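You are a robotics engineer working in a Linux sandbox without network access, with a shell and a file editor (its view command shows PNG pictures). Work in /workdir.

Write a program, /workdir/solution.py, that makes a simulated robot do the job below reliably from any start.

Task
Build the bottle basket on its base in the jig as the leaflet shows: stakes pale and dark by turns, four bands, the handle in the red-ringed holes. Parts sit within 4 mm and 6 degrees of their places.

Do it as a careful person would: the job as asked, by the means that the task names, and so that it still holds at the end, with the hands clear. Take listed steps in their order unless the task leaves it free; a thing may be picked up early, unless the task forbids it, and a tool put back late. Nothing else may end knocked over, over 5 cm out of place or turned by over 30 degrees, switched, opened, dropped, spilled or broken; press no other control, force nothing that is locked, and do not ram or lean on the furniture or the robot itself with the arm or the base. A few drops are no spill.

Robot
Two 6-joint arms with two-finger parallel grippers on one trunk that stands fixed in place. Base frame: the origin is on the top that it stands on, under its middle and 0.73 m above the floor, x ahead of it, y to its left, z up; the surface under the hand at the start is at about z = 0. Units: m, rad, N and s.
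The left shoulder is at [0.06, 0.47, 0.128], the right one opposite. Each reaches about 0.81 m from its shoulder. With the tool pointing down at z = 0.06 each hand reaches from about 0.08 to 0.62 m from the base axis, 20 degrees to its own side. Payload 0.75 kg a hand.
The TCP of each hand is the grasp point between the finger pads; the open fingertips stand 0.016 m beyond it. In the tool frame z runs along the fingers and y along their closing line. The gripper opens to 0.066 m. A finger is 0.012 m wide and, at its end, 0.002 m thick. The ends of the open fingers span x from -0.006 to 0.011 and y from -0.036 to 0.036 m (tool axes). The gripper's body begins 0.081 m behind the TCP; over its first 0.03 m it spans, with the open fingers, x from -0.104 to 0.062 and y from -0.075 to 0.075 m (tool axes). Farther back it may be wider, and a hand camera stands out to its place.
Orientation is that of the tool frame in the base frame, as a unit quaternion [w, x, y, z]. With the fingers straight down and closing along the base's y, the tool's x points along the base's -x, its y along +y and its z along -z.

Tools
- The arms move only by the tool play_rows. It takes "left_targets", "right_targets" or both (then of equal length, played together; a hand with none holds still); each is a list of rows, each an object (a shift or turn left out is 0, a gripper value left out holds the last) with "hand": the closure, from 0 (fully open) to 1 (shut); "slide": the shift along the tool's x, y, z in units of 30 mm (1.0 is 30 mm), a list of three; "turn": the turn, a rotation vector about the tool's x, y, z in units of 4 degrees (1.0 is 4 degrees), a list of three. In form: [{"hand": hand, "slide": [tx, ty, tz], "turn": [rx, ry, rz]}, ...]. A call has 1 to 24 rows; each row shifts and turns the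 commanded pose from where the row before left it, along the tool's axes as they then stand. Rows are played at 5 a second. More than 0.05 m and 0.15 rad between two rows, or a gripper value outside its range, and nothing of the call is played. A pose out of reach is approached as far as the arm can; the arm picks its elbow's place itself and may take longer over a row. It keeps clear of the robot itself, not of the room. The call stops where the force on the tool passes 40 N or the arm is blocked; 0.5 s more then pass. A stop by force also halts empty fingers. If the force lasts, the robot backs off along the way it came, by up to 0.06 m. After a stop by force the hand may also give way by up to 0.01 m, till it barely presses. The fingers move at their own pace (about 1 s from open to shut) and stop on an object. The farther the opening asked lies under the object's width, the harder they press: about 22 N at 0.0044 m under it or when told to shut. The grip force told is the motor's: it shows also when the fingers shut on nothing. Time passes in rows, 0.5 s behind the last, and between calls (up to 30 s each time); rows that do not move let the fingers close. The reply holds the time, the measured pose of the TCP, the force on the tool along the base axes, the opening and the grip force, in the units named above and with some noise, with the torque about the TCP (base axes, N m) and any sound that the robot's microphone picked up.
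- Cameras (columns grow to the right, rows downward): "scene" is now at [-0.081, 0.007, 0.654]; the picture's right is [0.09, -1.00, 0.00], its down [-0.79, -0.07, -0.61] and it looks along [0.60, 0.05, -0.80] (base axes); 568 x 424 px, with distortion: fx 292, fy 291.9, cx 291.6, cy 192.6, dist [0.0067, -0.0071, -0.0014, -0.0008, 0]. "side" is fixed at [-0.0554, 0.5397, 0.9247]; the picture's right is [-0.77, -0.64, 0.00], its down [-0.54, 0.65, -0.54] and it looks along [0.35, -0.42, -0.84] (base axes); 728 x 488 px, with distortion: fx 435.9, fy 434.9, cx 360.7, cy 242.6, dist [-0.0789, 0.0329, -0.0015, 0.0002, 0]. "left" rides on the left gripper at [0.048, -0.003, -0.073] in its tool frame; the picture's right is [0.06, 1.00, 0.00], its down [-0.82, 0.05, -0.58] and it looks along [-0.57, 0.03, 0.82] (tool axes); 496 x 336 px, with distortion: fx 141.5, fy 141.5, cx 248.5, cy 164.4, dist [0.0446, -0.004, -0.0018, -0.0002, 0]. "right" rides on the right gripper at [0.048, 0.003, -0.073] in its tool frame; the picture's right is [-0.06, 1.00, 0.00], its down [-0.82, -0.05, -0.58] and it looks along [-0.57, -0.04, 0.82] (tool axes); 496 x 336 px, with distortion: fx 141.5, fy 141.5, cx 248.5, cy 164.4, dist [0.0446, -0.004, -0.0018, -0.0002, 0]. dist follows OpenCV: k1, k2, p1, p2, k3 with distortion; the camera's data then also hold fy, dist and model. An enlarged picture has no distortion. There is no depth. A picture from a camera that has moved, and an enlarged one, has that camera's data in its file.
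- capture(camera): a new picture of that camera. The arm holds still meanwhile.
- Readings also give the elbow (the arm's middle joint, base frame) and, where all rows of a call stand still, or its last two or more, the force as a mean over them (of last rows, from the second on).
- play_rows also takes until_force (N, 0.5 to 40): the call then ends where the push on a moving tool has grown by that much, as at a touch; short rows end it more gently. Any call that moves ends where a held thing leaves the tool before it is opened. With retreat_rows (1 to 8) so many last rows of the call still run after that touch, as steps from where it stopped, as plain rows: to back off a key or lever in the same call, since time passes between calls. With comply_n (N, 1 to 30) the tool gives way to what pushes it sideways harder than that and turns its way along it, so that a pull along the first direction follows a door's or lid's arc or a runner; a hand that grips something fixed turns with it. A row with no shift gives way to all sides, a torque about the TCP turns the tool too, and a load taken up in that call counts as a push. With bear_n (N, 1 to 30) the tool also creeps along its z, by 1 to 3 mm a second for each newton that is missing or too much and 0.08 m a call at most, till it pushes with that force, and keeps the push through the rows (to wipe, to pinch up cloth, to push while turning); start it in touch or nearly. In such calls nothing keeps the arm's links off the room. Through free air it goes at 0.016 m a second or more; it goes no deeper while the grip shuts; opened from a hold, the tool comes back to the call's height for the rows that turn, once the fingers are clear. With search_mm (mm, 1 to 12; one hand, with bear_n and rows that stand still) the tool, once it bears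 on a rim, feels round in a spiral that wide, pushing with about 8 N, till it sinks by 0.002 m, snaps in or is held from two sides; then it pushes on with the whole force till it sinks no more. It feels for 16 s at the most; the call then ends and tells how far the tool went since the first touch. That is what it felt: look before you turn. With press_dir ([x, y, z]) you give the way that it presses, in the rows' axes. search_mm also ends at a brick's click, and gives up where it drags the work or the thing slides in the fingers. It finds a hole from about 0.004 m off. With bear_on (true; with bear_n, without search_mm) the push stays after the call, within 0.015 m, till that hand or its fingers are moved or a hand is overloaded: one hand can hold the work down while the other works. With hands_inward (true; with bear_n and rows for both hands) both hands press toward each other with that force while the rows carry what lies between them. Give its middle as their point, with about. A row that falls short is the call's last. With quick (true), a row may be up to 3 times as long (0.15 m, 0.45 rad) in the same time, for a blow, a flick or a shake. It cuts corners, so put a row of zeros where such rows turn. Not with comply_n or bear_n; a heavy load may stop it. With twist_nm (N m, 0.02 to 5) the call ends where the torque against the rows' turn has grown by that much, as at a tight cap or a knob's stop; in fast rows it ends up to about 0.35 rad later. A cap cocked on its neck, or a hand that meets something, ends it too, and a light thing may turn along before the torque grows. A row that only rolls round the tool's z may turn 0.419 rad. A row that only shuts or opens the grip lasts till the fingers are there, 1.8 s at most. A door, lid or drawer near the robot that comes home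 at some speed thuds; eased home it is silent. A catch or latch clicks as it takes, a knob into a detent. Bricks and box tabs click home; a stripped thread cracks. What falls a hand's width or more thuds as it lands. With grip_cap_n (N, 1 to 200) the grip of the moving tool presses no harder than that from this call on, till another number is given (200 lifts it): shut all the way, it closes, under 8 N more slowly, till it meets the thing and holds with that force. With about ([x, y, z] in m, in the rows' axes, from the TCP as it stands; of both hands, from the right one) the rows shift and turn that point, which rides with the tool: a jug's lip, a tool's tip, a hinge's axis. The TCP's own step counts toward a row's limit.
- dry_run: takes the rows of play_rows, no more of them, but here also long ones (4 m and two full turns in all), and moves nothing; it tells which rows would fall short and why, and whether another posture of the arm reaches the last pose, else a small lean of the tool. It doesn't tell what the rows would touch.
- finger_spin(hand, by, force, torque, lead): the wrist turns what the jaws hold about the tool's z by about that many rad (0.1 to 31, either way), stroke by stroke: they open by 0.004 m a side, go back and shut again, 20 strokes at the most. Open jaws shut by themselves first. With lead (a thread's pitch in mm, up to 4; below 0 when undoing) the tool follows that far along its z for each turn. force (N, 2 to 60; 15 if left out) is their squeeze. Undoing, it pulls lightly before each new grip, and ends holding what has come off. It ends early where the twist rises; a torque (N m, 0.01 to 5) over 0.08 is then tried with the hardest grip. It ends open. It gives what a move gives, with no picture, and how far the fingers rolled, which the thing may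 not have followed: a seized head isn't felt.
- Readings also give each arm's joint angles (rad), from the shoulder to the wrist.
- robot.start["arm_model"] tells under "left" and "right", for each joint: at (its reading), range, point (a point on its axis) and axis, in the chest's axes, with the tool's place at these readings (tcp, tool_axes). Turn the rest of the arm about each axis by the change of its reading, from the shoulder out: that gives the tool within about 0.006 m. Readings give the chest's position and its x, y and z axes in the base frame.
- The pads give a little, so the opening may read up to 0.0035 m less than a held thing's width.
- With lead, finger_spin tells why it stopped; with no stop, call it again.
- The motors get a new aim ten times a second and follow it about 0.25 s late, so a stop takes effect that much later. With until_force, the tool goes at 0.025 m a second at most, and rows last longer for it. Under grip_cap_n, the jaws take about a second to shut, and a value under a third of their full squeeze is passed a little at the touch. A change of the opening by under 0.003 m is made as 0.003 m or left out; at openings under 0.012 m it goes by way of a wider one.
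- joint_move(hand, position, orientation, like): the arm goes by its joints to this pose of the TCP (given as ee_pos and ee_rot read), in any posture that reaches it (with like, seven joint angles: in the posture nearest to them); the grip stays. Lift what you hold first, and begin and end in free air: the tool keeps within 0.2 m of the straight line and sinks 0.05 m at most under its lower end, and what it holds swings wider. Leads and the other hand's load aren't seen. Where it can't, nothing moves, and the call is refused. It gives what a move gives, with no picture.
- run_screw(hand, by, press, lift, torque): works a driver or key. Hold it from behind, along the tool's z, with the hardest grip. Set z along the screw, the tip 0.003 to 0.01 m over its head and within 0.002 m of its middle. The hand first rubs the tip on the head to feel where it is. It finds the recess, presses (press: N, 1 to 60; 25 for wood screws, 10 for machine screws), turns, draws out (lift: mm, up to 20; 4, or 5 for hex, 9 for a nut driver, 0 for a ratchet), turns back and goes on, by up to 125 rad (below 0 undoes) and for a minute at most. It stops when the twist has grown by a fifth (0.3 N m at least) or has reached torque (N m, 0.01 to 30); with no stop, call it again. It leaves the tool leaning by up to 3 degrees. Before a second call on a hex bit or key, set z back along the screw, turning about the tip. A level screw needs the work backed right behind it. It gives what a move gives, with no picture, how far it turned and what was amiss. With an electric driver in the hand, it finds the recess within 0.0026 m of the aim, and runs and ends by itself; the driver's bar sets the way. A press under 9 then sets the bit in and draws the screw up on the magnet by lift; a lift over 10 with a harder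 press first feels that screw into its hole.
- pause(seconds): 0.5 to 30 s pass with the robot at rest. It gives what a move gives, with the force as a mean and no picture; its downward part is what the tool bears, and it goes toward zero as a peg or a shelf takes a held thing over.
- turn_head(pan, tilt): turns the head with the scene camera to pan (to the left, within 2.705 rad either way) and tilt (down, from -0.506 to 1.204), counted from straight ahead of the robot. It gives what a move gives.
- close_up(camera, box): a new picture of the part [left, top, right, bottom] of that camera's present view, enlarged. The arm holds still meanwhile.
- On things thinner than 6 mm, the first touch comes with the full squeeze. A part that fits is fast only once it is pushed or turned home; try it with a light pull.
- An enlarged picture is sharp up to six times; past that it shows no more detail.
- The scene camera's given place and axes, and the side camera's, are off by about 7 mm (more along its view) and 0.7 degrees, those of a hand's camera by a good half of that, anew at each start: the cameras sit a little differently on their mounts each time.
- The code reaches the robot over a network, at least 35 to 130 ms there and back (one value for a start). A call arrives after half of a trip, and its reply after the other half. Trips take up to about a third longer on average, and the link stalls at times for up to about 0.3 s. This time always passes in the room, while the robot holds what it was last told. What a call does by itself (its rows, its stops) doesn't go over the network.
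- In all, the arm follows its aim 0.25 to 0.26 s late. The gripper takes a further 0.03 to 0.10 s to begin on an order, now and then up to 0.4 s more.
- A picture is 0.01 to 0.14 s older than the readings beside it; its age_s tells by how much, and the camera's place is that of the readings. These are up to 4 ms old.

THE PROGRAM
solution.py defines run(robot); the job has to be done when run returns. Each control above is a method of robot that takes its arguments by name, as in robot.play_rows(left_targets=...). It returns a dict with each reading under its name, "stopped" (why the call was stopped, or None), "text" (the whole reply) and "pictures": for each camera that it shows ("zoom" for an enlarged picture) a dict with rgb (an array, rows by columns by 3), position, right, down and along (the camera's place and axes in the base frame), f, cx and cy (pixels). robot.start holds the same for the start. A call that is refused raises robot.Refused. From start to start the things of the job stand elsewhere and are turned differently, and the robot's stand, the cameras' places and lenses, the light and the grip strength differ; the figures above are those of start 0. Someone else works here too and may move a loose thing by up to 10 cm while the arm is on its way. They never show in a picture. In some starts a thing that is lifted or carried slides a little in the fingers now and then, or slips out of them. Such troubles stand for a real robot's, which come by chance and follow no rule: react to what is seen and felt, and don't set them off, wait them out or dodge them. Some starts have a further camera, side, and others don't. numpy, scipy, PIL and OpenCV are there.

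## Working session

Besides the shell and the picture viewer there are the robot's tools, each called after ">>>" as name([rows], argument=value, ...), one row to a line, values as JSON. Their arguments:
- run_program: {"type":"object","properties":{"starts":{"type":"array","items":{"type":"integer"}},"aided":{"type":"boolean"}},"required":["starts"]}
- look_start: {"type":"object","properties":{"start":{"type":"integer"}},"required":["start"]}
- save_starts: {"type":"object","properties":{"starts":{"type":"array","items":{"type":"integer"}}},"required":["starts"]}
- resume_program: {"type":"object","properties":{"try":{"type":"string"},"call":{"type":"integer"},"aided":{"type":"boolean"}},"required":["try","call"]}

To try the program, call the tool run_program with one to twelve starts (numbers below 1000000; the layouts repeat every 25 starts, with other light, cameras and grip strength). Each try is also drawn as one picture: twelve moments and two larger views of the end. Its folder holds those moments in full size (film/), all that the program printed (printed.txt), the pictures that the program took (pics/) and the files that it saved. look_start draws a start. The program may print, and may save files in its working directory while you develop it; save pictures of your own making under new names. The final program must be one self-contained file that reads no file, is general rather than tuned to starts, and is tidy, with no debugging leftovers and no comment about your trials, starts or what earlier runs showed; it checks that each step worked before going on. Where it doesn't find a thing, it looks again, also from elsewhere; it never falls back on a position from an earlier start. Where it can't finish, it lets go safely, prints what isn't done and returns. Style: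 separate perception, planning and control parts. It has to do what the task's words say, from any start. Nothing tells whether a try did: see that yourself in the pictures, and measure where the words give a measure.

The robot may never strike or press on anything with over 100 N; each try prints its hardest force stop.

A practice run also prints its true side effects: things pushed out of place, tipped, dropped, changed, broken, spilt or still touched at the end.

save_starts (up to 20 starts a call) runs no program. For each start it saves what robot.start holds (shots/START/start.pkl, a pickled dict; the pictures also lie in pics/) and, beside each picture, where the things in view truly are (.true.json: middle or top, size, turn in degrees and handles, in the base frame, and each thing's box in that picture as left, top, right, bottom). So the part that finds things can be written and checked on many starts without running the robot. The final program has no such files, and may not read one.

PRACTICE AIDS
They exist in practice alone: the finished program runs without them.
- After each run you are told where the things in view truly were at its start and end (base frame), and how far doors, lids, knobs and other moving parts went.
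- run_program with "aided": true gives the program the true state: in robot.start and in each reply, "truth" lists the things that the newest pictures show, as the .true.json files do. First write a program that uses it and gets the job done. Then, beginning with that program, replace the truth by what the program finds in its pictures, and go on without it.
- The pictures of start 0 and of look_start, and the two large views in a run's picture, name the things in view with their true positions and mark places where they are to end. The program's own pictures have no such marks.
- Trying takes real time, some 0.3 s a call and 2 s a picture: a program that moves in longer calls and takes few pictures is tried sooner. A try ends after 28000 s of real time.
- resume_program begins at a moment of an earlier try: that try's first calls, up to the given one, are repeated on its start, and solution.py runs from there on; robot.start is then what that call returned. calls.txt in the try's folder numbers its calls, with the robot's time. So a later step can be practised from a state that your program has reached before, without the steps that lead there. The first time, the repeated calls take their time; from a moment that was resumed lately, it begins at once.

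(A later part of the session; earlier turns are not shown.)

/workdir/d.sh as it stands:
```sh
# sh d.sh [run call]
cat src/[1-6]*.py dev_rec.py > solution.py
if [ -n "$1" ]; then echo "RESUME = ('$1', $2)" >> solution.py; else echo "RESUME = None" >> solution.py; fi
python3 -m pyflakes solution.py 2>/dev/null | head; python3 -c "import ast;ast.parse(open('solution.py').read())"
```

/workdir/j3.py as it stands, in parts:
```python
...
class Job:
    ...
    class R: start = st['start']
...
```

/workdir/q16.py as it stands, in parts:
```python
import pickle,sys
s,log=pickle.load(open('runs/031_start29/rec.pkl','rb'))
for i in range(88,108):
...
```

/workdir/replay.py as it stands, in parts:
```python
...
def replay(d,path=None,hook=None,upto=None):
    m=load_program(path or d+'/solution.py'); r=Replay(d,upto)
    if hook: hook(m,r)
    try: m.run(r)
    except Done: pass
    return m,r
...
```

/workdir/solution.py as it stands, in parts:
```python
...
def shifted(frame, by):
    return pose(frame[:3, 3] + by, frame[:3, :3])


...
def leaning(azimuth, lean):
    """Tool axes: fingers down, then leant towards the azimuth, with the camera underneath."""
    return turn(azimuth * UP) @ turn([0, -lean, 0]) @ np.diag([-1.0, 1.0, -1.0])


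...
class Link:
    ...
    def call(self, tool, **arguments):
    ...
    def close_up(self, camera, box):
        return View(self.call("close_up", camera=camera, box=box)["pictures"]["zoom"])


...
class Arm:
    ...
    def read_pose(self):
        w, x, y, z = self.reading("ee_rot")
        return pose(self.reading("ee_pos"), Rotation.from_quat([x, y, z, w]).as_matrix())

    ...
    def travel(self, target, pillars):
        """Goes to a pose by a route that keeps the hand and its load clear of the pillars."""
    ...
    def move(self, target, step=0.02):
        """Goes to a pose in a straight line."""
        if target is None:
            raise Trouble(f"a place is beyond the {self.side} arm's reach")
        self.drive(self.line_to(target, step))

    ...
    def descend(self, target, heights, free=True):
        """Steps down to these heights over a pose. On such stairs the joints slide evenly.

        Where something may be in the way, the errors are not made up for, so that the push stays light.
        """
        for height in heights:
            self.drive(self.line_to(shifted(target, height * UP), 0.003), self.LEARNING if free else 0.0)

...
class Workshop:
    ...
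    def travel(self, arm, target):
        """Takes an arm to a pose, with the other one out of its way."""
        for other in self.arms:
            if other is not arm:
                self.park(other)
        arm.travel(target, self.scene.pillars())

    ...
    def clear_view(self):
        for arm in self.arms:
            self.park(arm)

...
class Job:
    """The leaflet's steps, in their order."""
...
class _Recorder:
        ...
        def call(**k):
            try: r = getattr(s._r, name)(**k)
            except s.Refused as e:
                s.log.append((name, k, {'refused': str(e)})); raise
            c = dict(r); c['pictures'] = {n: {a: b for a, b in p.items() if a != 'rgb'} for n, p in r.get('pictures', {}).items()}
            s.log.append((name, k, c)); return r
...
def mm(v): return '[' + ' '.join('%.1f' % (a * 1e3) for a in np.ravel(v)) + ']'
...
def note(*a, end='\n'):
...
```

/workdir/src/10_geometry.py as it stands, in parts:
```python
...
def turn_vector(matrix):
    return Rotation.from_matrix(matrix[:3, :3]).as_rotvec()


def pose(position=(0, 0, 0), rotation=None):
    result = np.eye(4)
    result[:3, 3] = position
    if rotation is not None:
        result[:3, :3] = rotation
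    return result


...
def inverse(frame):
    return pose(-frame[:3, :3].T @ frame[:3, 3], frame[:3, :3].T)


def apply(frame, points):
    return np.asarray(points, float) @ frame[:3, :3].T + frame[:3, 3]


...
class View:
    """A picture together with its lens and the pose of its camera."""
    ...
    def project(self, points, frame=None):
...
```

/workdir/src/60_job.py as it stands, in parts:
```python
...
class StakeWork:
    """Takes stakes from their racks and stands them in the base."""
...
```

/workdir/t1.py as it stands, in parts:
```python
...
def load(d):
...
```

```bash
cd /workdir && cat > q22.py <<'E'
from lib import *
np.set_printoptions(precision=1,suppress=True,linewidth=200)
s,log=pickle.load(open('runs/%s/rec.pkl'%sys.argv[1],'rb'))
print('start',np.array(s['left_ee_pos'])*1e3,np.array(s['right_ee_pos'])*1e3,s['left_joint angles'],s['pictures']['left']['position']*1e3,s['pictures']['right']['position']*1e3)
for i,(n,k,r) in enumerate(log[:int(sys.argv[2])]):
    if 'left_ee_pos' in r: print(i+1,n,list(k)[0][:5],r['clock'],np.array(r['left_ee_pos'])*1e3,np.array(r['right_ee_pos'])*1e3,r['left_joint angles'])
    else: print(i+1,n,k['camera'],list(r['pictures'].values())[0]['position']*1e3)
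E
python3 q22.py 031_start36 42
```

```text
start [330.2 123.2 217.6] [ 322.9 -140.2  218.5] [0.908, 0.298, 0.0, 1.204, 0.002, 1.662, 0.902] [285.1 117.6 291.8] [ 276.9 -135.3  292.1]
1 play_rows left_ 2.5 [403.1 409.4 311. ] [ 323.  -140.1  218.3] [0.166, -0.274, 0.0, 1.637, 0.016, 1.374, -0.003]
2 play_rows right 5.0 [402.8 409.3 310.6] [ 402.8 -412.2  309.8] [0.166, -0.274, 0.0, 1.639, 0.017, 1.374, -0.005]
3 turn_head pan 6.2 [402.7 409.4 310.6] [ 402.8 -412.3  309.8] [0.166, -0.274, 0.0, 1.641, 0.017, 1.374, -0.005]
4 capture scene [-81.4   5.4 653.4]
5 capture scene [-81.4   5.4 653.4]
6 close_up scene [-81.4   5.4 653.4]
7 capture scene [-81.4   5.4 653.4]
8 capture scene [-81.4   5.4 653.4]
9 close_up scene [-81.4   5.4 653.4]
10 capture scene [-81.4   5.4 653.4]
11 close_up scene [-81.4   5.4 653.4]
12 capture scene [-81.4   5.4 653.4]
13 close_up scene [-81.4   5.4 653.4]
14 play_rows left_ 13.6 [263.5 189.3 281.4] [ 402.4 -412.5  309.5] [0.941, -0.424, 0.0, 1.936, 0.009, 1.007, -0.024]
15 close_up left [215.4 252.5 313.3]
16 play_rows left_ 15.8 [215.9  28.7 242. ] [ 402.3 -412.6  309.4] [1.4, 0.178, 0.0, 1.374, -0.415, 1.337, 1.066]
17 close_up left [145.9  52.7 285.1]
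18 play_rows left_ 19.1 [452.  177.6 253.1] [ 401.9 -412.6  309.3] [0.452, 0.26, 0.0, 1.239, 0.485, 1.398, -1.009]
19 close_up left [443.5 253.6 292.7]
20 play_rows left_ 21.3 [316.6 128.2 215.2] [ 401.9 -412.7  309.3] [0.904, 0.07, 0.0, 1.548, 0.051, 1.285, -0.007]
21 close_up left [278.6 177.1 275.1]
22 play_rows left_ 23.4 [314.  154.5 198.1] [ 401.8 -412.7  309.2] [1.007, 0.012, 0.0, 1.689, -0.248, 1.236, 0.96]
23 close_up left [247.  158.2 253.5]
24 play_rows left_ 26.8 [295.3 134.3 199.9] [ 401.7 -412.8  309.3] [0.812, 0.042, 0.0, 1.656, 0.323, 1.269, -0.956]
25 close_up left [306.  202.2 252.5]
26 play_rows left_ 29.2 [299.5 160.  224.6] [ 401.7 -412.8  309.3] [0.874, -0.326, 0.0, 2.108, 0.133, 0.599, -0.091]
27 close_up left [247.4 225.1 244.8]
28 play_rows left_ 30.9 [344.4 214.4 208.3] [ 401.6 -412.9  309.3] [0.785, -0.3, 0.0, 2.096, -0.161, 0.696, 0.339]
29 close_up left [274.6 254.9 237.2]
30 play_rows left_ 33.4 [229.  128.9 210.8] [ 401.6 -412.9  309.3] [0.998, -0.302, 0.0, 2.096, 0.33, 0.724, -0.429]
31 close_up left [204.4 205.9 238.4]
32 play_rows left_ 35.5 [287.  182.8 210. ] [ 401.6 -413.   309.3] [0.78, -0.026, 0.0, 1.681, 0.227, 1.426, -1.114]
33 close_up left [307.5 241.5 271.3]
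34 play_rows left_ 39.5 [265.6 176.1 210.9] [ 401.5 -413.   309.4] [1.042, -0.059, 0.0, 1.707, -0.148, 1.41, 1.124]
35 close_up left [207.7 168.2 275.4]
36 play_rows left_ 42.3 [408.3 414.6 309.2] [ 401.5 -413.   309.4] [0.126, -0.234, 0.0, 1.595, 0.058, 1.421, 0.012]
37 play_rows right 45.2 [408.1 414.2 310.7] [278.8 -87.4 273.5] [0.124, -0.234, 0.0, 1.592, 0.061, 1.421, 0.009]
38 close_up right [ 237.5 -155.5  306.6]
39 play_rows right 47.7 [407.9 414.2 311.8] [455.9 -67.2 245.7] [0.124, -0.237, 0.0, 1.592, 0.061, 1.421, 0.009]
40 close_up right [ 455.9 -144.8  283.6]
41 play_rows right 51.4 [407.8 414.4 312.5] [208.5  81.8 252.5] [0.124, -0.237, 0.0, 1.592, 0.061, 1.421, 0.009]
42 close_up right [136.   47.9 284.1]
```

```bash
cd /workdir && cat > q23.py <<'E'
from lib import *
np.set_printoptions(precision=1,suppress=True,linewidth=200)
run,side=sys.argv[1:3]
s,log=pickle.load(open('runs/%s/rec.pkl'%run,'rb'))
def rp(r,side):
    w,x,y,z=r[side+'_ee_rot']; return pose(r[side+'_ee_pos'],Rotation.from_quat([x,y,z,w]).as_matrix())
def cam(p): return View(dict(p,rgb=np.zeros((4,4,3),np.uint8))).given
S0=inverse(rp(s,side))@cam(s['pictures'][side]); last=s; c=0
for i,(n,k,r) in enumerate(log):
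    if 'left_ee_pos' in r: last=r
    if n=='close_up' and k['camera']==side:
        T=cam(r['pictures']['zoom'])@inverse(S0); R=rp(last,side); d=inverse(R)@T
        nx=[x[2] for x in log[i:] if 'left_ee_pos' in x[2]][0]
        print(i+1,last['clock'],'tool',d[:3,3]*1e3,turn_vector(d)*1e3,'base',(T[:3,3]-R[:3,3])*1e3, 'age',r['pictures']['zoom']['age_s']); c+=1
        if c>34: break
E
python3 q23.py 031_start36 left; ls runs/031_start36 | head -20; cat runs/031_start36/pics/000_left.json; echo; cat start0/pics/000_left.json
```

```text
15 13.6 tool [-0.3  1.4  1.4] [ 1.9  1.1 -0.6] base [ 1.8 -0.1 -0.9] age 0.086
17 15.8 tool [-1.   0.7  1. ] [-2.7 -0.4 -2.2] base [ 1.5  0.1 -0.4] age 0.084
19 19.1 tool [-1.   2.4  0.4] [ 4.  -0.2  1.8] base [ 2.5 -0.7  0. ] age 0.071
21 21.3 tool [-0.1  1.9  0.8] [-1.6  2.5 -2.8] base [ 1.7  0.9 -0.9] age 0.069
23 23.4 tool [ 0.3 -0.   0.2] [ 0.8 -0.9  0.6] base [-0.2 -0.  -0.2] age 0.07
25 26.8 tool [-0.1  2.9  0.4] [3.1 1.8 0.4] base [ 2.8 -0.6 -0.4] age 0.064
27 29.2 tool [0.  1.7 1.4] [ 0.9  2.5 -0.2] base [ 1.8  0.2 -1.1] age 0.086
29 30.9 tool [-0.2  0.8  1.4] [ 0.6  1.3 -0.3] base [ 1.2  0.1 -1. ] age 0.072
31 33.4 tool [-0.6  1.6  1.4] [4.7 0.8 2. ] base [ 1.9 -0.8 -0.8] age 0.074
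33 35.5 tool [ 0.6  3.  -0.1] [9.5 2.6 3. ] base [ 3.  -0.3 -0.2] age 0.085
35 39.5 tool [ 0.3 -0.2  0.2] [ 1.8  0.1 -1.5] base [-0.3 -0.2 -0.2] age 0.071
427 492.9 tool [-0.   0.8  1.2] [-0.4 -1.2  0. ] base [ 1.   0.4 -1. ] age 0.075
430 496.5 tool [-0.7  1.   1.9] [5.5 3.6 1.4] base [ 1.6 -0.2 -1.5] age 0.096
442 512.2 tool [-0.5  1.6  1. ] [ 0.2  1.9 -0.9] base [ 1.8  0.2 -0.7] age 0.096
452 523.2 tool [0.1 1.4 0.4] [ 2.7  1.7 -1.2] base [ 1.1  0.8 -0.5] age 0.092
460 531.9 tool [-0.6  1.4  0.8] [1.1 0.7 0.1] base [ 1.6  0.1 -0.5] age 0.067
465 538.9 tool [0.4 1.  0.9] [ 0.7 -0.8 -1.8] base [ 0.4  0.9 -1. ] age 0.088
477 555.0 tool [0.2 0.2 1.5] [0.  3.  0.8] base [ 0.7  0.  -1.3] age 0.065
492 570.2 tool [0.1 0.6 1.2] [-0.9  1.4  1. ] base [ 0.7  0.3 -1.1] age 0.067
510 588.8 tool [-0.   0.2  1. ] [0.8 0.8 0. ] base [ 0.6  0.  -0.8] age 0.079
515 595.5 tool [0.  0.3 0.6] [4.8 0.2 1. ] base [ 0.3  0.1 -0.6] age 0.076
527 611.1 tool [-0.2  0.9  1.3] [-0.6  1.3  0.6] base [ 1.   0.3 -1.2] age 0.088
545 628.8 tool [-0.4  0.9  0.9] [ 1.6  0.3 -0.1] base [ 1.1  0.3 -0.7] age 0.082
550 636.0 tool [0.5 0.2 0.8] [1.6 2.6 1. ] base [-0.   0.2 -1. ] age 0.07
562 651.9 tool [-0.8  1.4  1.2] [1.3 0.6 0.4] base [ 1.9 -0.2 -0.8] age 0.07
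582 672.6 tool [-0.8  1.9  1.1] [0.5 3.3 0.8] base [ 2.2  0.1 -0.8] age 0.073
592 683.7 tool [0.1 1.6 0.7] [ 1.1  1.8 -2.3] base [ 1.4  0.7 -0.8] age 0.083
602 694.9 tool [-0.6  1.8  1.2] [ 0.6  1.4 -0.1] base [ 2.   0.2 -0.9] age 0.066
612 706.6 tool [-0.9  1.5  1. ] [ 2.9  3.1 -0.8] base [ 1.9 -0.2 -0.5] age 0.087
627 722.5 tool [-0.4  1.6  1.1] [ 0.5  2.8 -2.3] base [ 1.8  0.2 -0.8] age 0.071
635 731.2 tool [-0.6  1.8  1. ] [ 0.2  2.9 -0.5] base [ 2.1  0.2 -0.6] age 0.085
640 737.7 tool [0.  0.6 0.6] [ 1.2  2.3 -0.5] base [ 0.4  0.4 -0.6] age 0.079
652 753.2 tool [-0.2  2.4  1.4] [3.7 2.8 0.2] base [ 2.5 -0.1 -1.3] age 0.085
672 775.2 tool [-0.3  2.2  0.8] [4.2 2.7 0.4] base [ 2.3 -0.  -0.7] age 0.087
690 793.4 tool [-0.4  2.3  0.7] [2.2 1.7 0.3] base [ 2.3 -0.1 -0.6] age 0.092
calls.txt
film
film.png
notes.txt
pics
printed.txt
rec.pkl
solution.py
states.pkl
{"position": [0.2851, 0.1176, 0.2918], "right": [-0.0547, 0.9983, 0.02], "down": [0.826, 0.0339, 0.5626], "along": [0.561, 0.0473, -0.8264], "f": 141.5, "cx": 248.5, "cy": 164.4, "fy": 141.5, "dist": [0.0446, -0.004, -0.0018, -0.0002, 0], "model": "radial", "age_s": 0.091}
{"position": [0.2691, 0.1509, 0.3347], "right": [-0.0556, 0.9983, 0.0194], "down": [0.825, 0.035, 0.564], "along": [0.5623, 0.0474, -0.8255], "f": 141.5, "cx": 248.5, "cy": 164.4, "fy": 141.5, "dist": [0.0446, -0.004, -0.0018, -0.0002, 0], "model": "radial", "age_s": 0.045}
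```

```bash
cd /workdir && cp exp.py old/exp_variants.py && cat > exp.py <<'E'

def _exp(robot):
    job = Job(robot); shop = job.shop; link = shop.link
    def series(arm, n, tag):
        ref = arm.read_pose()
        for k in range(n):
            v = link.close_up(arm.side, [200, 130, 300, 198])
            a = inverse(ref) @ v.given @ inverse(arm.model.camera_seat)
            link.call("pause", seconds=0.5)
            b = inverse(ref) @ arm.read_pose()
            note(tag, arm.side, "cam", mm(a[:3, 3]), mm(turn_vector(a)), "read", mm(b[:3, 3]), mm(turn_vector(b)))
    for arm in shop.arms: series(arm, 2, "start")
    shop.clear_view(); arm = shop.arms[1]; series(arm, 3, "park")
    T = pose((0.35, 0.0, 0.17), leaning(1.0, 0.5))
    arm.travel(T, []); series(arm, 3, "far")
    arm.move(shifted(T, (0.03, -0.03, 0))); series(arm, 3, "side")
    arm.descend(shifted(T, (0.03, -0.03, 0)), (-0.004, -0.008, -0.012)); series(arm, 3, "down")
_run = _exp
E
sh d.sh; cat exp.py >> solution.py
```

```text
(no output)
```

>>> run_program(starts=[36,30], aided=true)

```text
start 36: the program ran to its end; ended at 31 s after 39 calls; force stops 0; side effects: none; picture: runs/032_start36/film.png
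truly, at the start (base frame, m): pale stake middle [0.4, 0.311, 0.069], turned -90.0 degrees; pale stake middle [0.44, 0.311, 0.069], turned -90.0 degrees; pale stake middle [0.4, 0.277, 0.069], turned -90.0 degrees; pale stake middle [0.44, 0.277, 0.069], turned -90.0 degrees; pale stake middle [0.4, 0.243, 0.069], turned -90.0 degrees; pale stake middle [0.441, 0.242, 0.069], turned -90.0 degrees; pale stake middle [0.399, 0.208, 0.069], turned -90.0 degrees; pale stake middle [0.44, 0.209, 0.069], turned -90.0 degrees; dark stake middle [0.4, -0.091, 0.069], turned -90.0 degrees; dark stake middle [0.44, -0.091, 0.069], turned -90.0 degrees; dark stake middle [0.4, -0.125, 0.069], turned -90.0 degrees; dark stake middle [0.44, -0.125, 0.069], turned -90.0 degrees; dark stake middle [0.4, -0.159, 0.069], turned -90.0 degrees; dark stake middle [0.44, -0.159, 0.069], turned -90.0 degrees; black woven band middle [0.157, -0.08, 0.012], turned 19.0 degrees; striped woven band middle [0.341, 0.499, 0.012], turned -11.0 degrees
truly, at the end (base frame, m): pale stake middle [0.4, 0.311, 0.069], turned -90.0 degrees; pale stake middle [0.44, 0.311, 0.069], turned -90.0 degrees; pale stake middle [0.4, 0.277, 0.069], turned -90.0 degrees; pale stake middle [0.44, 0.277, 0.069], turned -90.0 degrees; pale stake middle [0.4, 0.243, 0.069], turned -90.0 degrees; pale stake middle [0.441, 0.242, 0.069], turned -90.0 degrees; pale stake middle [0.399, 0.208, 0.069], turned -90.0 degrees; pale stake middle [0.44, 0.209, 0.069], turned -90.0 degrees; dark stake middle [0.4, -0.091, 0.069], turned -90.0 degrees; dark stake middle [0.44, -0.091, 0.069], turned -90.0 degrees; dark stake middle [0.4, -0.125, 0.069], turned -90.0 degrees; dark stake middle [0.44, -0.125, 0.069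], turned -90.0 degrees; dark stake middle [0.4, -0.159, 0.069], turned -90.0 degrees; dark stake middle [0.44, -0.159, 0.069], turned -90.0 degrees; black woven band middle [0.157, -0.08, 0.012], turned 19.0 degrees; striped woven band middle [0.341, 0.499, 0.012], turned -11.0 degrees

 calls 39

start 30: the program ran to its end; ended at 30 s after 39 calls; force stops 0; side effects: none; picture: runs/032_start30/film.png
truly, at the start (base frame, m): pale stake middle [0.4, 0.311, 0.069], turned -90.0 degrees; pale stake middle [0.44, 0.311, 0.069], turned -90.0 degrees; pale stake middle [0.4, 0.277, 0.069], turned -90.0 degrees; pale stake middle [0.44, 0.277, 0.069], turned -90.0 degrees; pale stake middle [0.4, 0.243, 0.069], turned -90.0 degrees; pale stake middle [0.441, 0.242, 0.069], turned -90.0 degrees; pale stake middle [0.399, 0.208, 0.069], turned -90.0 degrees; pale stake middle [0.44, 0.209, 0.069], turned -90.0 degrees; dark stake middle [0.4, -0.091, 0.069], turned -90.0 degrees; dark stake middle [0.44, -0.091, 0.069], turned -90.0 degrees; dark stake middle [0.4, -0.125, 0.069], turned -90.0 degrees; dark stake middle [0.44, -0.125, 0.069], turned -90.0 degrees; dark stake middle [0.4, -0.159, 0.069], turned -90.0 degrees; dark stake middle [0.44, -0.159, 0.069], turned -90.0 degrees; black woven band middle [0.234, -0.124, 0.012], turned -109.0 degrees; striped woven band middle [0.273, 0.515, 0.012], turned 21.0 degrees
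truly, at the end (base frame, m): pale stake middle [0.4, 0.311, 0.069], turned -90.0 degrees; pale stake middle [0.44, 0.311, 0.069], turned -90.0 degrees; pale stake middle [0.4, 0.277, 0.069], turned -90.0 degrees; pale stake middle [0.44, 0.277, 0.069], turned -90.0 degrees; pale stake middle [0.4, 0.243, 0.069], turned -90.0 degrees; pale stake middle [0.441, 0.242, 0.069], turned -90.0 degrees; pale stake middle [0.399, 0.208, 0.069], turned -90.0 degrees; pale stake middle [0.44, 0.209, 0.069], turned -90.0 degrees; dark stake middle [0.4, -0.091, 0.069], turned -90.0 degrees; dark stake middle [0.44, -0.091, 0.069], turned -90.0 degrees; dark stake middle [0.4, -0.125, 0.069], turned -90.0 degrees; dark stake middle [0.44, -0.125, 0.069], turned -90.0 degrees; dark stake middle [0.4, -0.159, 0.069], turned -90.0 degrees; dark stake middle [0.44, -0.159, 0.069], turned -90.0 degrees; black woven band middle [0.234, -0.124, 0.012], turned -109.0 degrees; striped woven band middle [0.273, 0.515, 0.012], turned 21.0 degrees

 calls 39
```

```bash
cd /workdir && cat runs/032_start*/notes.txt
```

```text
start left cam [-0.1 -0.1 -0.0] [-0.0 -0.0 0.4] read [0.5 0.5 -0.1] [-4.0 4.0 0.0]
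start left cam [0.5 0.4 -0.2] [-2.8 3.1 0.3] read [0.5 0.5 -0.2] [-4.0 4.0 0.0]
start right cam [0.1 -0.1 -0.0] [-0.7 -0.5 -1.7] read [0.0 0.0 0.0] [0.0 0.0 0.0]
start right cam [0.1 0.0 -0.0] [-0.9 -0.5 -1.7] read [0.0 0.0 0.0] [0.0 -0.0 -2.0]
park right cam [-0.3 -0.3 -0.6] [0.9 0.6 1.0] read [0.2 -0.5 0.0] [3.9 0.3 -0.8]
park right cam [-0.2 -0.5 -0.5] [2.2 0.8 0.6] read [0.3 -0.5 -0.0] [3.9 0.3 -0.8]
park right cam [-0.1 -0.5 -0.5] [2.2 0.8 0.5] read [0.3 -0.5 0.1] [3.7 2.3 -0.8]
far right cam [-0.5 1.0 -0.7] [-0.8 -0.8 0.7] read [-0.9 0.1 0.6] [2.6 -0.8 -0.7]
far right cam [-0.8 1.0 -0.3] [-0.5 -1.3 0.7] read [-1.0 0.0 0.5] [2.6 -0.8 -0.7]
far right cam [-1.3 0.9 -0.3] [-0.3 -1.9 0.7] read [-1.3 0.1 0.6] [1.4 -1.9 1.5]
side right cam [-0.1 0.9 -1.1] [-1.1 -1.4 0.5] read [0.2 0.1 -0.2] [-0.8 -2.6 0.2]
side right cam [0.0 1.1 -1.2] [-2.5 -2.2 0.5] read [0.3 0.1 -0.4] [-0.8 -2.6 0.2]
side right cam [0.1 1.0 -1.3] [-2.5 -2.2 0.6] read [0.3 0.0 -0.4] [-0.8 -2.6 0.2]
down right cam [-0.2 0.8 -0.6] [-2.4 -0.0 1.2] read [0.2 -0.1 0.1] [-2.6 0.8 0.7]
down right cam [-0.1 0.7 -0.6] [-2.4 0.2 1.4] read [0.4 -0.2 0.1] [-2.6 0.8 0.7]
down right cam [0.1 0.7 -0.5] [-2.4 0.4 1.6] read [0.5 -0.2 0.2] [-1.9 3.4 0.5]
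start left cam [-0.0 -0.1 -0.0] [-0.0 -0.0 0.4] read [0.4 0.5 -0.1] [-2.0 2.0 0.0]
start left cam [0.4 0.3 -0.2] [-3.0 2.3 0.3] read [0.3 0.4 -0.1] [-2.0 2.0 0.0]
start right cam [0.0 -0.0 -0.1] [0.8 -0.8 2.3] read [0.1 0.0 0.0] [0.0 0.0 0.0]
start right cam [0.1 -0.0 -0.0] [0.9 -0.7 2.3] read [0.1 -0.1 0.0] [0.0 0.0 0.0]
park right cam [0.2 -0.7 0.3] [2.3 1.0 0.0] read [0.3 -0.3 0.3] [1.5 0.2 -2.4]
park right cam [0.4 -0.8 0.4] [3.0 1.3 -0.4] read [0.4 -0.4 0.3] [1.5 0.2 -2.4]
park right cam [0.5 -0.9 0.5] [3.1 1.4 -0.4] read [0.6 -0.2 0.3] [1.5 0.2 -2.4]
far right cam [-0.6 -1.1 0.5] [1.6 -2.1 2.2] read [-0.8 0.3 -0.0] [1.2 -1.3 0.7]
far right cam [-1.0 -1.2 0.6] [1.6 -3.2 3.1] read [-1.0 0.3 -0.0] [1.2 -1.3 0.7]
far right cam [-1.2 -1.1 0.5] [1.6 -3.7 3.1] read [-1.2 0.4 -0.0] [1.2 -1.3 0.7]
side right cam [-0.3 -1.4 0.3] [1.4 -1.3 1.9] read [0.2 0.1 -0.1] [0.0 0.0 0.0]
side right cam [-0.2 -1.4 0.2] [1.0 -1.3 2.1] read [0.2 0.1 -0.2] [0.0 0.0 0.0]
side right cam [-0.2 -1.4 0.1] [1.1 -1.2 2.2] read [0.3 0.0 -0.4] [0.0 0.0 0.0]
down right cam [-0.4 -1.3 0.3] [3.0 -1.6 1.4] read [-0.0 -0.1 -0.1] [2.6 -0.8 -0.7]
down right cam [-0.4 -1.3 0.1] [3.1 -1.7 1.6] read [0.1 -0.2 -0.1] [2.6 -0.8 -0.7]
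down right cam [-0.4 -1.4 -0.0] [3.3 -1.8 1.7] read [0.1 -0.2 -0.3] [2.6 -0.8 -0.7]
```

```bash
cd /workdir && cat pk.py; sed -n 1,299p src/32_perception_rods.py
```

```text
# python3 pk.py run lo hi [cols] [w] : pictures taken in calls lo..hi (several ranges allowed: run:lo:hi ...)
import sys
from lib import *
ims=[]
for a in sys.argv[3:]:
    d,lo,hi=a.split(':'); start,log=load_run('runs/'+d)
    for i in range(int(lo),min(int(hi)+1,len(log))):
        if log[i][0] in('close_up','capture'):
            for c,p in log[i][2].get('pictures',{}).items(): ims.append(label(p['rgb'].copy(),'%s %d'%(d[-7:],i)))
print(len(ims)); sheet(ims,int(sys.argv[1]),w=int(sys.argv[2]))


# ======================================================================================
# Perception: rods (stakes and the handle's legs)
# ======================================================================================

CLEAR = 0.3                     # the least score of an edge that is believed


@dataclass
class Sighting:
    """A point of a part, given in the part's frame, was seen to lie on a plane."""
    point: np.ndarray
    through: np.ndarray
    normal: np.ndarray
    noise: float


def fit_part(guess, spread, sightings):
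    """The pose near the guess that best explains the sightings, and the misfit in sigmas."""
    def errors(x):
        frame = guess @ small_pose(x)
        return np.r_[x / spread, [(apply(frame, s.point) - s.through) @ s.normal / s.noise
                                  for s in sightings]]
    fit = least_squares(errors, np.zeros(6), x_scale=0.001)
    return guess @ small_pose(fit.x), float(np.linalg.norm(fit.fun))


def slopes(view, grid, axis, step):
    """The change of log colour per millimetre along one axis of a grid of points."""
    image = np.log(view.colours(grid) + 12)
    return ndimage.gaussian_filter1d(image, 0.00025 / step, axis=axis, order=1) * 0.001 / step


def edge_score(slope):
    """From 0 for no edge towards 1 for a strong one."""
    strength = np.linalg.norm(slope, axis=-1)
    return strength / (strength + 0.2)


def ticks_within(reach, step):
    return np.arange(-round(reach / step), round(reach / step) + 1) * step


def sight_rod(view, frame, line, slack, step=0.0001):
    """Traces a rod along points of its axis, whose two ends may each be off by their slack.

    Returns the sightings of these ends and how clearly both flanks showed, from 0 to 1.
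    """
    points = apply(frame, line)
    across = unit(np.cross(np.gradient(points, axis=0), points - view.eye))
    shown = view.shows(points, margin=3)
    if shown.mean() < 0.35:
        return [], 0.0
    shares = np.linspace(0, 1, len(line))[shown]
    offsets = ticks_within(max(slack) + STAKE_RADIUS + 0.001, step)
    strip = points[shown, None] + offsets[:, None] * across[shown, None]
    edges = edge_score(slopes(view, strip, 1, step))
    width = round(STAKE_RADIUS / step)
    one, other = np.roll(edges, width, axis=1), np.roll(edges, -width, axis=1)
    flanks = (one + other + 2 * np.minimum(one, other)) / 4 - 0.5 * edges - 0.5 * greenness(view.colours(strip))
    first, last = np.meshgrid(*[ticks_within(s, step) for s in slack], indexing="ij")
    columns = np.round((first[..., None] + shares * (last - first)[..., None] - offsets[0]) / step)
    score = flanks[np.arange(len(shares)), columns.astype(int)].mean(-1)
    best = np.unravel_index(score.argmax(), score.shape)
    seen = points + np.linspace(first[best], last[best], len(line))[:, None] * across
    normals = unit(np.cross(np.gradient(seen, axis=0), seen - view.eye))
    return [Sighting(line[k], view.eye, normals[k], 0.0002) for k in (0, -1)], float(score[best])


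def end_outline(sine):
    """Points and normals round a rod's tapered end, whose axis meets the view at this sine."""
    cosine = np.sqrt(max(1 - sine * sine, 0.01))
    angles = np.linspace(-np.pi / 2, np.pi / 2, 61)
    normals = np.stack([np.cos(angles), np.sin(angles)], axis=1)
    ellipse = unit(normals * (cosine, 1)) * (cosine, 1)
    rings = np.array([(STAKE_RADIUS - TAPER_WIDTH) * ellipse, STAKE_RADIUS * ellipse - (TAPER_LENGTH * sine, 0)])
    points = rings[(rings * normals).sum(-1).argmax(0), np.arange(len(angles))]
    points = np.vstack([points[0] - (0.002, 0), points, points[-1] - (0.002, 0)])
    lengths = np.r_[0, np.cumsum(np.linalg.norm(np.diff(points, axis=0), axis=1) + 1e-9)]
    stations = np.linspace(0, lengths[-1], 33)
    points = np.stack([np.interp(stations, lengths, column) for column in points.T], axis=1)
    return points, unit(np.gradient(points, axis=0))[:, ::-1] * (1, -1)


def sight_end(view, frame, end, outward, slack, step=0.0001):
    """Finds a rod's end, which may be off by its slack along and across the rod.

    Returns its sightings and how clearly it showed.
    """
    centre, axis = apply(frame, end), frame[:3, :3] @ outward
    ray = unit(centre - view.eye)
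    across = unit(np.cross(axis, ray))
    along = np.cross(ray, across)
    lengths, widths = ticks_within(slack[0] + 0.012, step), ticks_within(slack[1] + STAKE_RADIUS + 0.001, step)
    grid = centre + lengths[:, None, None] * along + widths[:, None] * across
    lengthwise, crosswise = slopes(view, grid, 0, step), slopes(view, grid, 1, step)
    shifts = np.array(list(itertools.product(*[ticks_within(s, step) for s in slack])))

    tint = redness(view.colours(grid))

    def cells(points):
        found = np.round((shifts[:, None] + points - (lengths[0], widths[0])) / step).astype(int)
        return found[..., 0], found[..., 1]

    def edges_at(points, normals):
        where = cells(points)
        return edge_score(lengthwise[where] * normals[:, :1] + crosswise[where] * normals[:, 1:])

    inside = np.stack([np.arange(-0.011, -0.004, 0.0003), np.zeros(24)], axis=1)
    taper = np.array(list(itertools.product(np.linspace(-0.003, 0, 5), (-0.001, 0, 0.001))))
    score = edges_at(*end_outline(axis @ along)).mean(1) \
        - 0.5 * edges_at(inside, np.tile([1.0, 0.0], (len(inside), 1))).max(1) \
        - np.clip(np.abs(tint[cells(taper)] - tint[cells(inside[:8])].mean(1, keepdims=True)) - 0.08, 0, 0.3).mean(1) \
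        - 0.04 * (shifts[:, 0] / slack[0]) ** 2
    places = centre + shifts @ np.array([along, across])
    score[~view.shows(places + 0.002 * along)] = 0.0
    seen = unit(places[score.argmax()] - view.eye)
    return [Sighting(end, view.eye, unit(np.cross(seen, way)), 0.0003) for way in (along, across)], float(score.max())


@dataclass
class Rod:
    """A stretch of a part's rod that a picture may show."""
    line: np.ndarray
    slack: tuple

    def sight(self, view, frame):
        return sight_rod(view, frame, self.line, self.slack)


@dataclass
class End:
    """An end of a part's rod that a picture may show."""
    point: np.ndarray
    outward: np.ndarray
    slack: tuple

    def sight(self, view, frame):
        return sight_end(view, frame, self.point, self.outward, self.slack)


@dataclass
class Measurement:
    frame: np.ndarray
    scores: np.ndarray          # how clearly each feature showed
    misfit: float               # in sigmas

    def shows(self, features=slice(None)):
        return bool((self.scores[features] > CLEAR).all() and self.misfit < 7)


def measure_part(guess, spread, looks):
    """Fits a part to its features, one after the other. Each look is (view, features, noise gain)."""
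    frame, misfit, sightings, scores = guess, 0.0, [], []
    for view, features, gain in looks:
        for feature in features:
            seen, score = feature.sight(view, frame)
            scores.append(score)
            if score > CLEAR:
                sightings += [Sighting(s.point, s.through, s.normal, gain * s.noise) for s in seen]
                frame, misfit = fit_part(guess, np.asarray(spread), sightings)
    return Measurement(frame, np.array(scores), misfit)


# A stake's frame lies in its top. The handle's lies in the top of one leg, with x towards the other.
TOP = np.zeros(3)
TIP = -STAKE_LENGTH * UP
CROWN = np.array([HOLE_CIRCLE, 0, HOLE_CIRCLE])
HANDLE_TIPS = np.array([(0, 0, -LEG_LENGTH), (HANDLE_SPAN, 0, -LEG_LENGTH)])


def shaft(upper, lower, x=0.0):
    """Points of a stake's or leg's axis between two depths below its top."""
    return np.linspace((x, 0, -upper), (x, 0, -lower), 40)


def arch(first, last, count=30):
    """Points of the handle's arch between two angles, in degrees."""
    angles = np.radians(np.linspace(first, last, count))
    return HOLE_CIRCLE * np.stack([1 - np.cos(angles), np.zeros(count), np.sin(angles)], axis=1)


def standing_handle(foot, other_foot):
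    """The frame of the handle in its block."""
    return pose(at_height(foot, RACK_FLOOR + LEG_LENGTH), turn(bearing(other_foot - foot) * UP))


SHADES = {
    "dark": lambda colours: -np.log(colours.sum(-1) + 30),
    "pale": lambda colours: 3 * np.log(colours[..., 0] + 30) - 2 * np.log(colours[..., 2] + 30),
    "handle": redness,
}
UPRIGHT_HEIGHTS = {             # from and to which height a rod shows, and where it must not
    "dark": (0.032, 0.128, (0.006, 0.016, 0.139, 0.148)),
    "pale": (0.050, 0.128, (0.139, 0.148)),
    "handle": (0.040, 0.130, (0.015, 0.026)),
}
UPRIGHT_PATTERNS = {
    "dark": np.array([(x, y, 0) for x in (-0.5, 0.5) for y in (-1, 0, 1)]) * (*RACK_PITCH, 0),
    "pale": np.array([(x, y, 0) for x in (-0.5, 0.5) for y in (-1.5, -0.5, 0.5, 1.5)]) * (*RACK_PITCH, 0),
    "handle": np.array([(0, -HOLE_CIRCLE, 0), (0, HOLE_CIRCLE, 0)]),
}


def ridge_score(view, points, along, shade):
    """From 0 to 1, how much these points look like the middle of a rod that runs along these ways."""
    aside = 1.8 * STAKE_RADIUS * unit(np.cross(along, points - view.eye))
    middle, left, right = (SHADES[shade](view.colours(points + k * aside)) for k in (0, -1, 1))
    return np.clip((middle - np.maximum(left, right)) / 0.25, 0, 1) * view.shows(points)


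def search_held_handle(views, guess, closing):
    """The handle's frame, roughly. It may have slid in the fingers and turned about their closing line."""
    line = np.vstack([arch(60, 180, 16), shaft(0.005, 0.13, HANDLE_SPAN)[::2]])
    tries = np.array(list(itertools.product(ticks_within(0.4, 0.015), ticks_within(0.3, 0.025),
                                            ticks_within(0.015, 0.003))))
    tilts = Rotation.from_rotvec(np.outer(tries[:, 0], closing @ guess[:3, :3]))
    turns = (tilts * Rotation.from_rotvec(np.outer(tries[:, 1], UP))).as_matrix()
    points = apply(guess, (line + tries[:, 2, None, None] * UP) @ turns.transpose(0, 2, 1))
    score = sum(ridge_score(view, points, np.gradient(points, axis=1), "handle").mean(1) for view in views)
    best = (score - 0.1 * np.linalg.norm(tries / np.abs(tries).max(0), axis=1)).argmax()
    return guess @ pose(rotation=turns[best]) @ pose(tries[best, 2] * UP)


def upright_score(view, grid, shade, heights):
    """For each place of a level grid, how much it looks as if a rod of this shade stood there."""
    return sum(ridge_score(view, at_height(grid, z), UP, shade) for z in heights) / len(heights)


def upright_map(view, grid, shade):
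    """For each place of a level grid, how much it looks like the foot of a rod in a wooden holder."""
    step = grid[1, 0, 0] - grid[0, 0, 0]
    low, high, beyond = UPRIGHT_HEIGHTS[shade]
    score = upright_score(view, grid, shade, np.linspace(low, high, 9)) \
        - 0.4 * upright_score(view, grid, shade, beyond)
    on_wood = redness(view.colours(at_height(grid, RACK_TOP))) > np.median(redness(view.colours(grid))) + 0.2
    score += 0.3 * mean_around(on_wood, 0, 0.012 / step)
    return ndimage.uniform_filter(ndimage.maximum_filter(score, size=2 if step > 0.002 else 3), size=3)


def match_uprights(view, shade, feet, reach, step, angles):
    """Rods that stand like these feet, shifted by up to the reach and turned by one of the angles.

    Returns their feet and a score.
    """
    centre = level(feet.mean(0))
    pattern = level(feet) - centre
    grid = level_grid(centre, reach + np.linalg.norm(pattern, axis=1).max(), step)
    score, within = upright_map(view, grid, shade), np.abs(grid - centre).max(-1) <= reach
    best = (-np.inf, None)
    for angle in angles:
        offsets = pattern @ turn(angle * UP).T
        total = within * sum(ndimage.shift(score, -np.round(offset[:2] / step), order=0) for offset in offsets)
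        peak = np.unravel_index(total.argmax(), total.shape)
        if total[peak] > best[0]:
            best = (total[peak], grid[peak] + offsets)
    return best[1], best[0] / len(pattern)


def find_uprights(view, shade, centre, reach, step):
    """The feet of the stakes in a full rack, or of the handle in its block, and a score."""
    return match_uprights(view, shade, centre + UPRIGHT_PATTERNS[shade], reach, step,
                          np.radians(np.arange(-90, 90, 3)))


def find_stake_top(view, hole, shade, wood, step=0.00015):
    """Where the top of a stake is that stands loosely in this hole, and how clearly it showed."""
    centre = at_height(hole, STAKE_TOP)
    ray = unit(centre - view.eye)
    across = unit(np.cross(UP, ray))
    along = np.cross(ray, across)
    lengths, widths = ticks_within(0.028, step), ticks_within(0.014, step)
    grid = centre + lengths[:, None, None] * along + widths[:, None] * across
    lengthwise, crosswise = slopes(view, grid, 0, step), slopes(view, grid, 1, step)
    colours = view.colours(grid)
    brightness = np.log((colours[..., 1] + 10) / (wood[1] + 10)) * (1 if shade == "pale" else -1)
    likeness = np.clip(brightness / 0.2, -1, 1) - 2 * greenness(colours)
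    leans = level_grid((0, 0, 0), 0.009, 0.0003).reshape(-1, 3)
    leans = leans[np.linalg.norm(leans, axis=1) < 0.009]

    def cells(points):
        shares = 1 + points[:, 0] / (UP @ along) / STAKE_LENGTH
        rows = points[:, 0] + np.outer(leans @ along, shares) - lengths[0]
        columns = points[:, 1] + np.outer(leans @ across, shares) - widths[0]
        return np.round(rows / step).astype(int), np.round(columns / step).astype(int)

    def edges_at(points, normals):
        where = cells(points)
        return edge_score(lengthwise[where] * normals[:, :1] + crosswise[where] * normals[:, 1:]).mean(1)

    shaft = np.linspace(-0.010, -0.004, 8)
    flanks = np.array([(a, side * STAKE_RADIUS) for a in shaft for side in (-1, 1)])
    inside = np.array([(a, side * 0.002) for a in (*shaft, -0.003, -0.002) for side in (-1, 0, 1)])
    score = 0.6 * edges_at(*end_outline(UP @ along)) \
        + 0.4 * edges_at(flanks, np.tile([0.0, 1.0], (len(flanks), 1))) \
        - 0.3 * edges_at(inside[:-6], np.tile([1.0, 0.0], (len(inside) - 6, 1))) \
        + 0.3 * (likeness[cells(inside)].mean(1) - 1)
    return centre + leans[score.argmax()], float(score.max())
```

```bash
cd /workdir && python3 pk.py 3 496 031_start29:100:216
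```

```text
8
```

View /workdir/v/a.png

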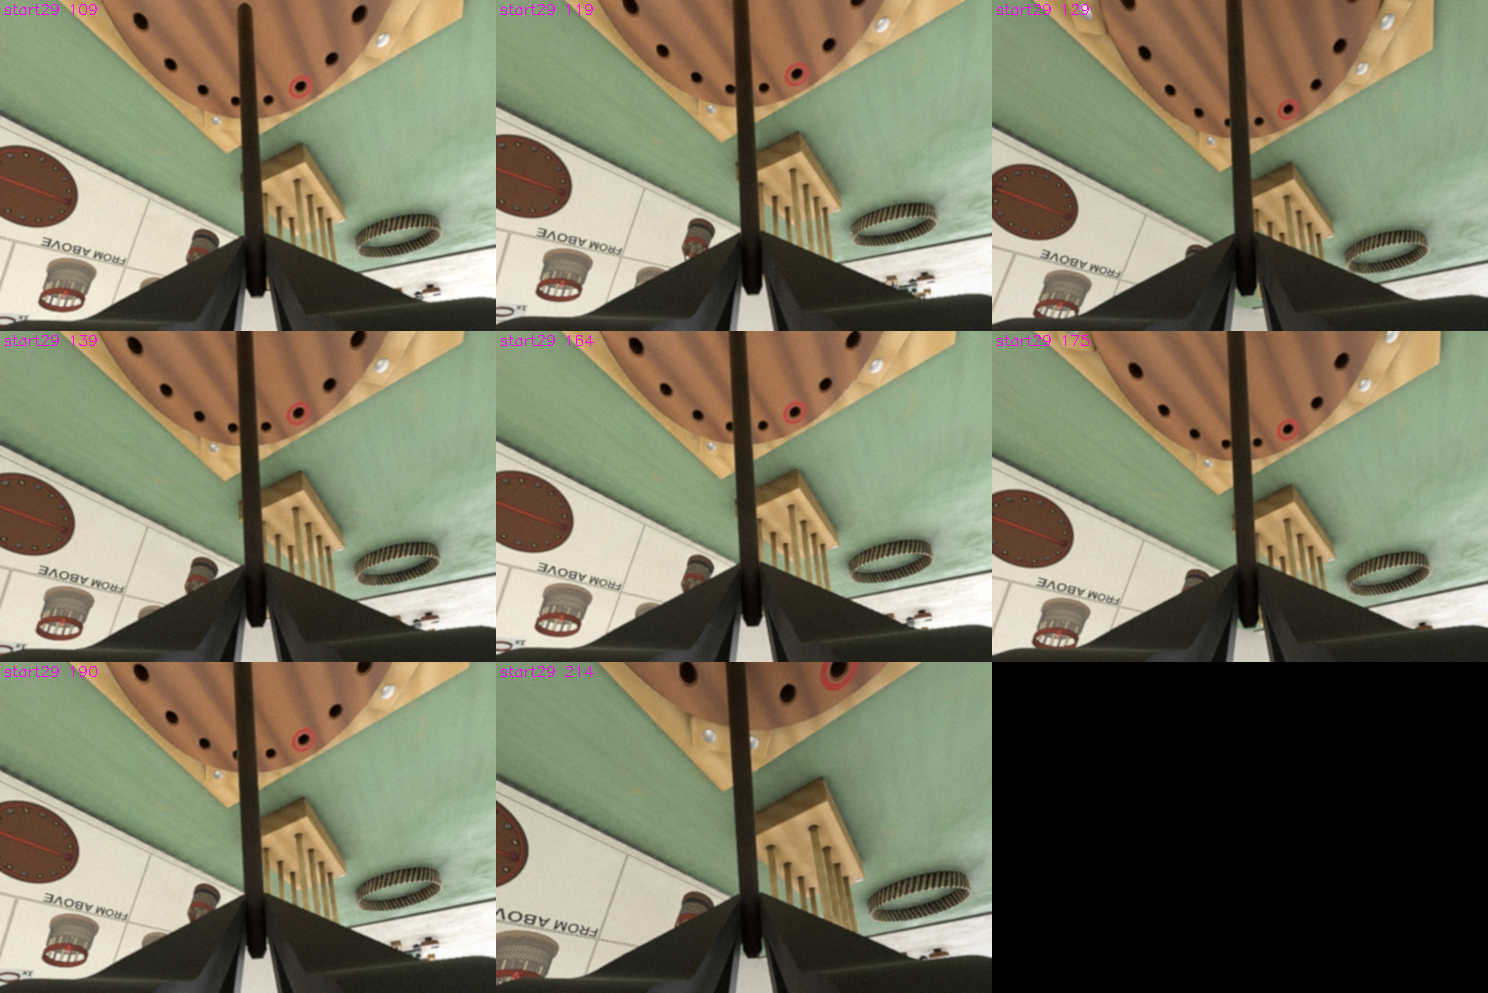

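```bash
cd /workdir && sed -n '/def box_around/,/^def /p' src/10_geometry.py | head -20; cat > q24.py <<'E'
from replay import *
np.set_printoptions(precision=3,suppress=True)
def hook(m,r):
    om=m.StakeWork.look_at_held
    def f(s,arm):
        v=om(s,arm); print('\n>>',len(r.log),r.log[-1][1],v.width,v.height,v.project(m.apply(arm.carried,[m.TOP,m.TIP,(-0.025,0,-0.14)])).ravel(),m.apply(arm.load.held,m.TIP)); return v
    m.StakeWork.look_at_held=f
replay('runs/031_start29',hook=hook,upto=125)
E
python3 q24.py | grep '>>'; python3 pk.py 3 496 031_start29:60:101
```

```text
    def box_around(self, points, margin):
        """A box inside the picture, of the picture's shape, that holds these points and a margin."""
        size = np.array([self.width, self.height], float)
        pixels = self.project(points)
        rim = self.focal * margin / np.linalg.norm(np.asarray(points) - self.eye, axis=1, keepdims=True)
        low, high = np.clip((pixels - rim).min(0), 0, size), np.clip((pixels + rim).max(0), 0, size)
        span = size * np.clip(((high - low) / size).max(), 1 / SHARPEST_ZOOM, 1.0)
        corner = np.clip((low + high - span) / 2, 0, size - span)
        return [float(v) for v in (*corner, *(corner + span))]


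def level_grid(centre, half_width, step):
>> 75 {'camera': 'right', 'box': [104.30961879128776, 0.0, 387.73383625114934, 191.9970505373256]} 496 331 [256.2154 293.5247 243.8845  26.2443 238.1302 -80.0414] [0.0739 0.0001 0.095 ]
>> 100 {'camera': 'right', 'box': [103.3928832056933, 0.0, 383.8460161091373, 189.9843803539459]} 496 331 [255.6195 293.2465 244.6061  24.9741 238.1738 -82.377 ] [ 0.0748 -0.0005  0.0962]
>> 110 {'camera': 'right', 'box': [102.48086554698838, 0.0, 384.06718521370306, 190.75202300003255]} 496 331 [256.1362 293.0359 244.1568  20.8813 237.3119 -89.0511] [ 0.076  -0.0004  0.0952]
>> 120 {'camera': 'right', 'box': [100.7683842586579, 0.0, 385.665378814802, 192.99473824771053]} 496 331 [ 256.2684  293.1692  244.5042    8.2159  237.4363 -110.6797] [0.0791 0.0003 0.091 ]
3
```

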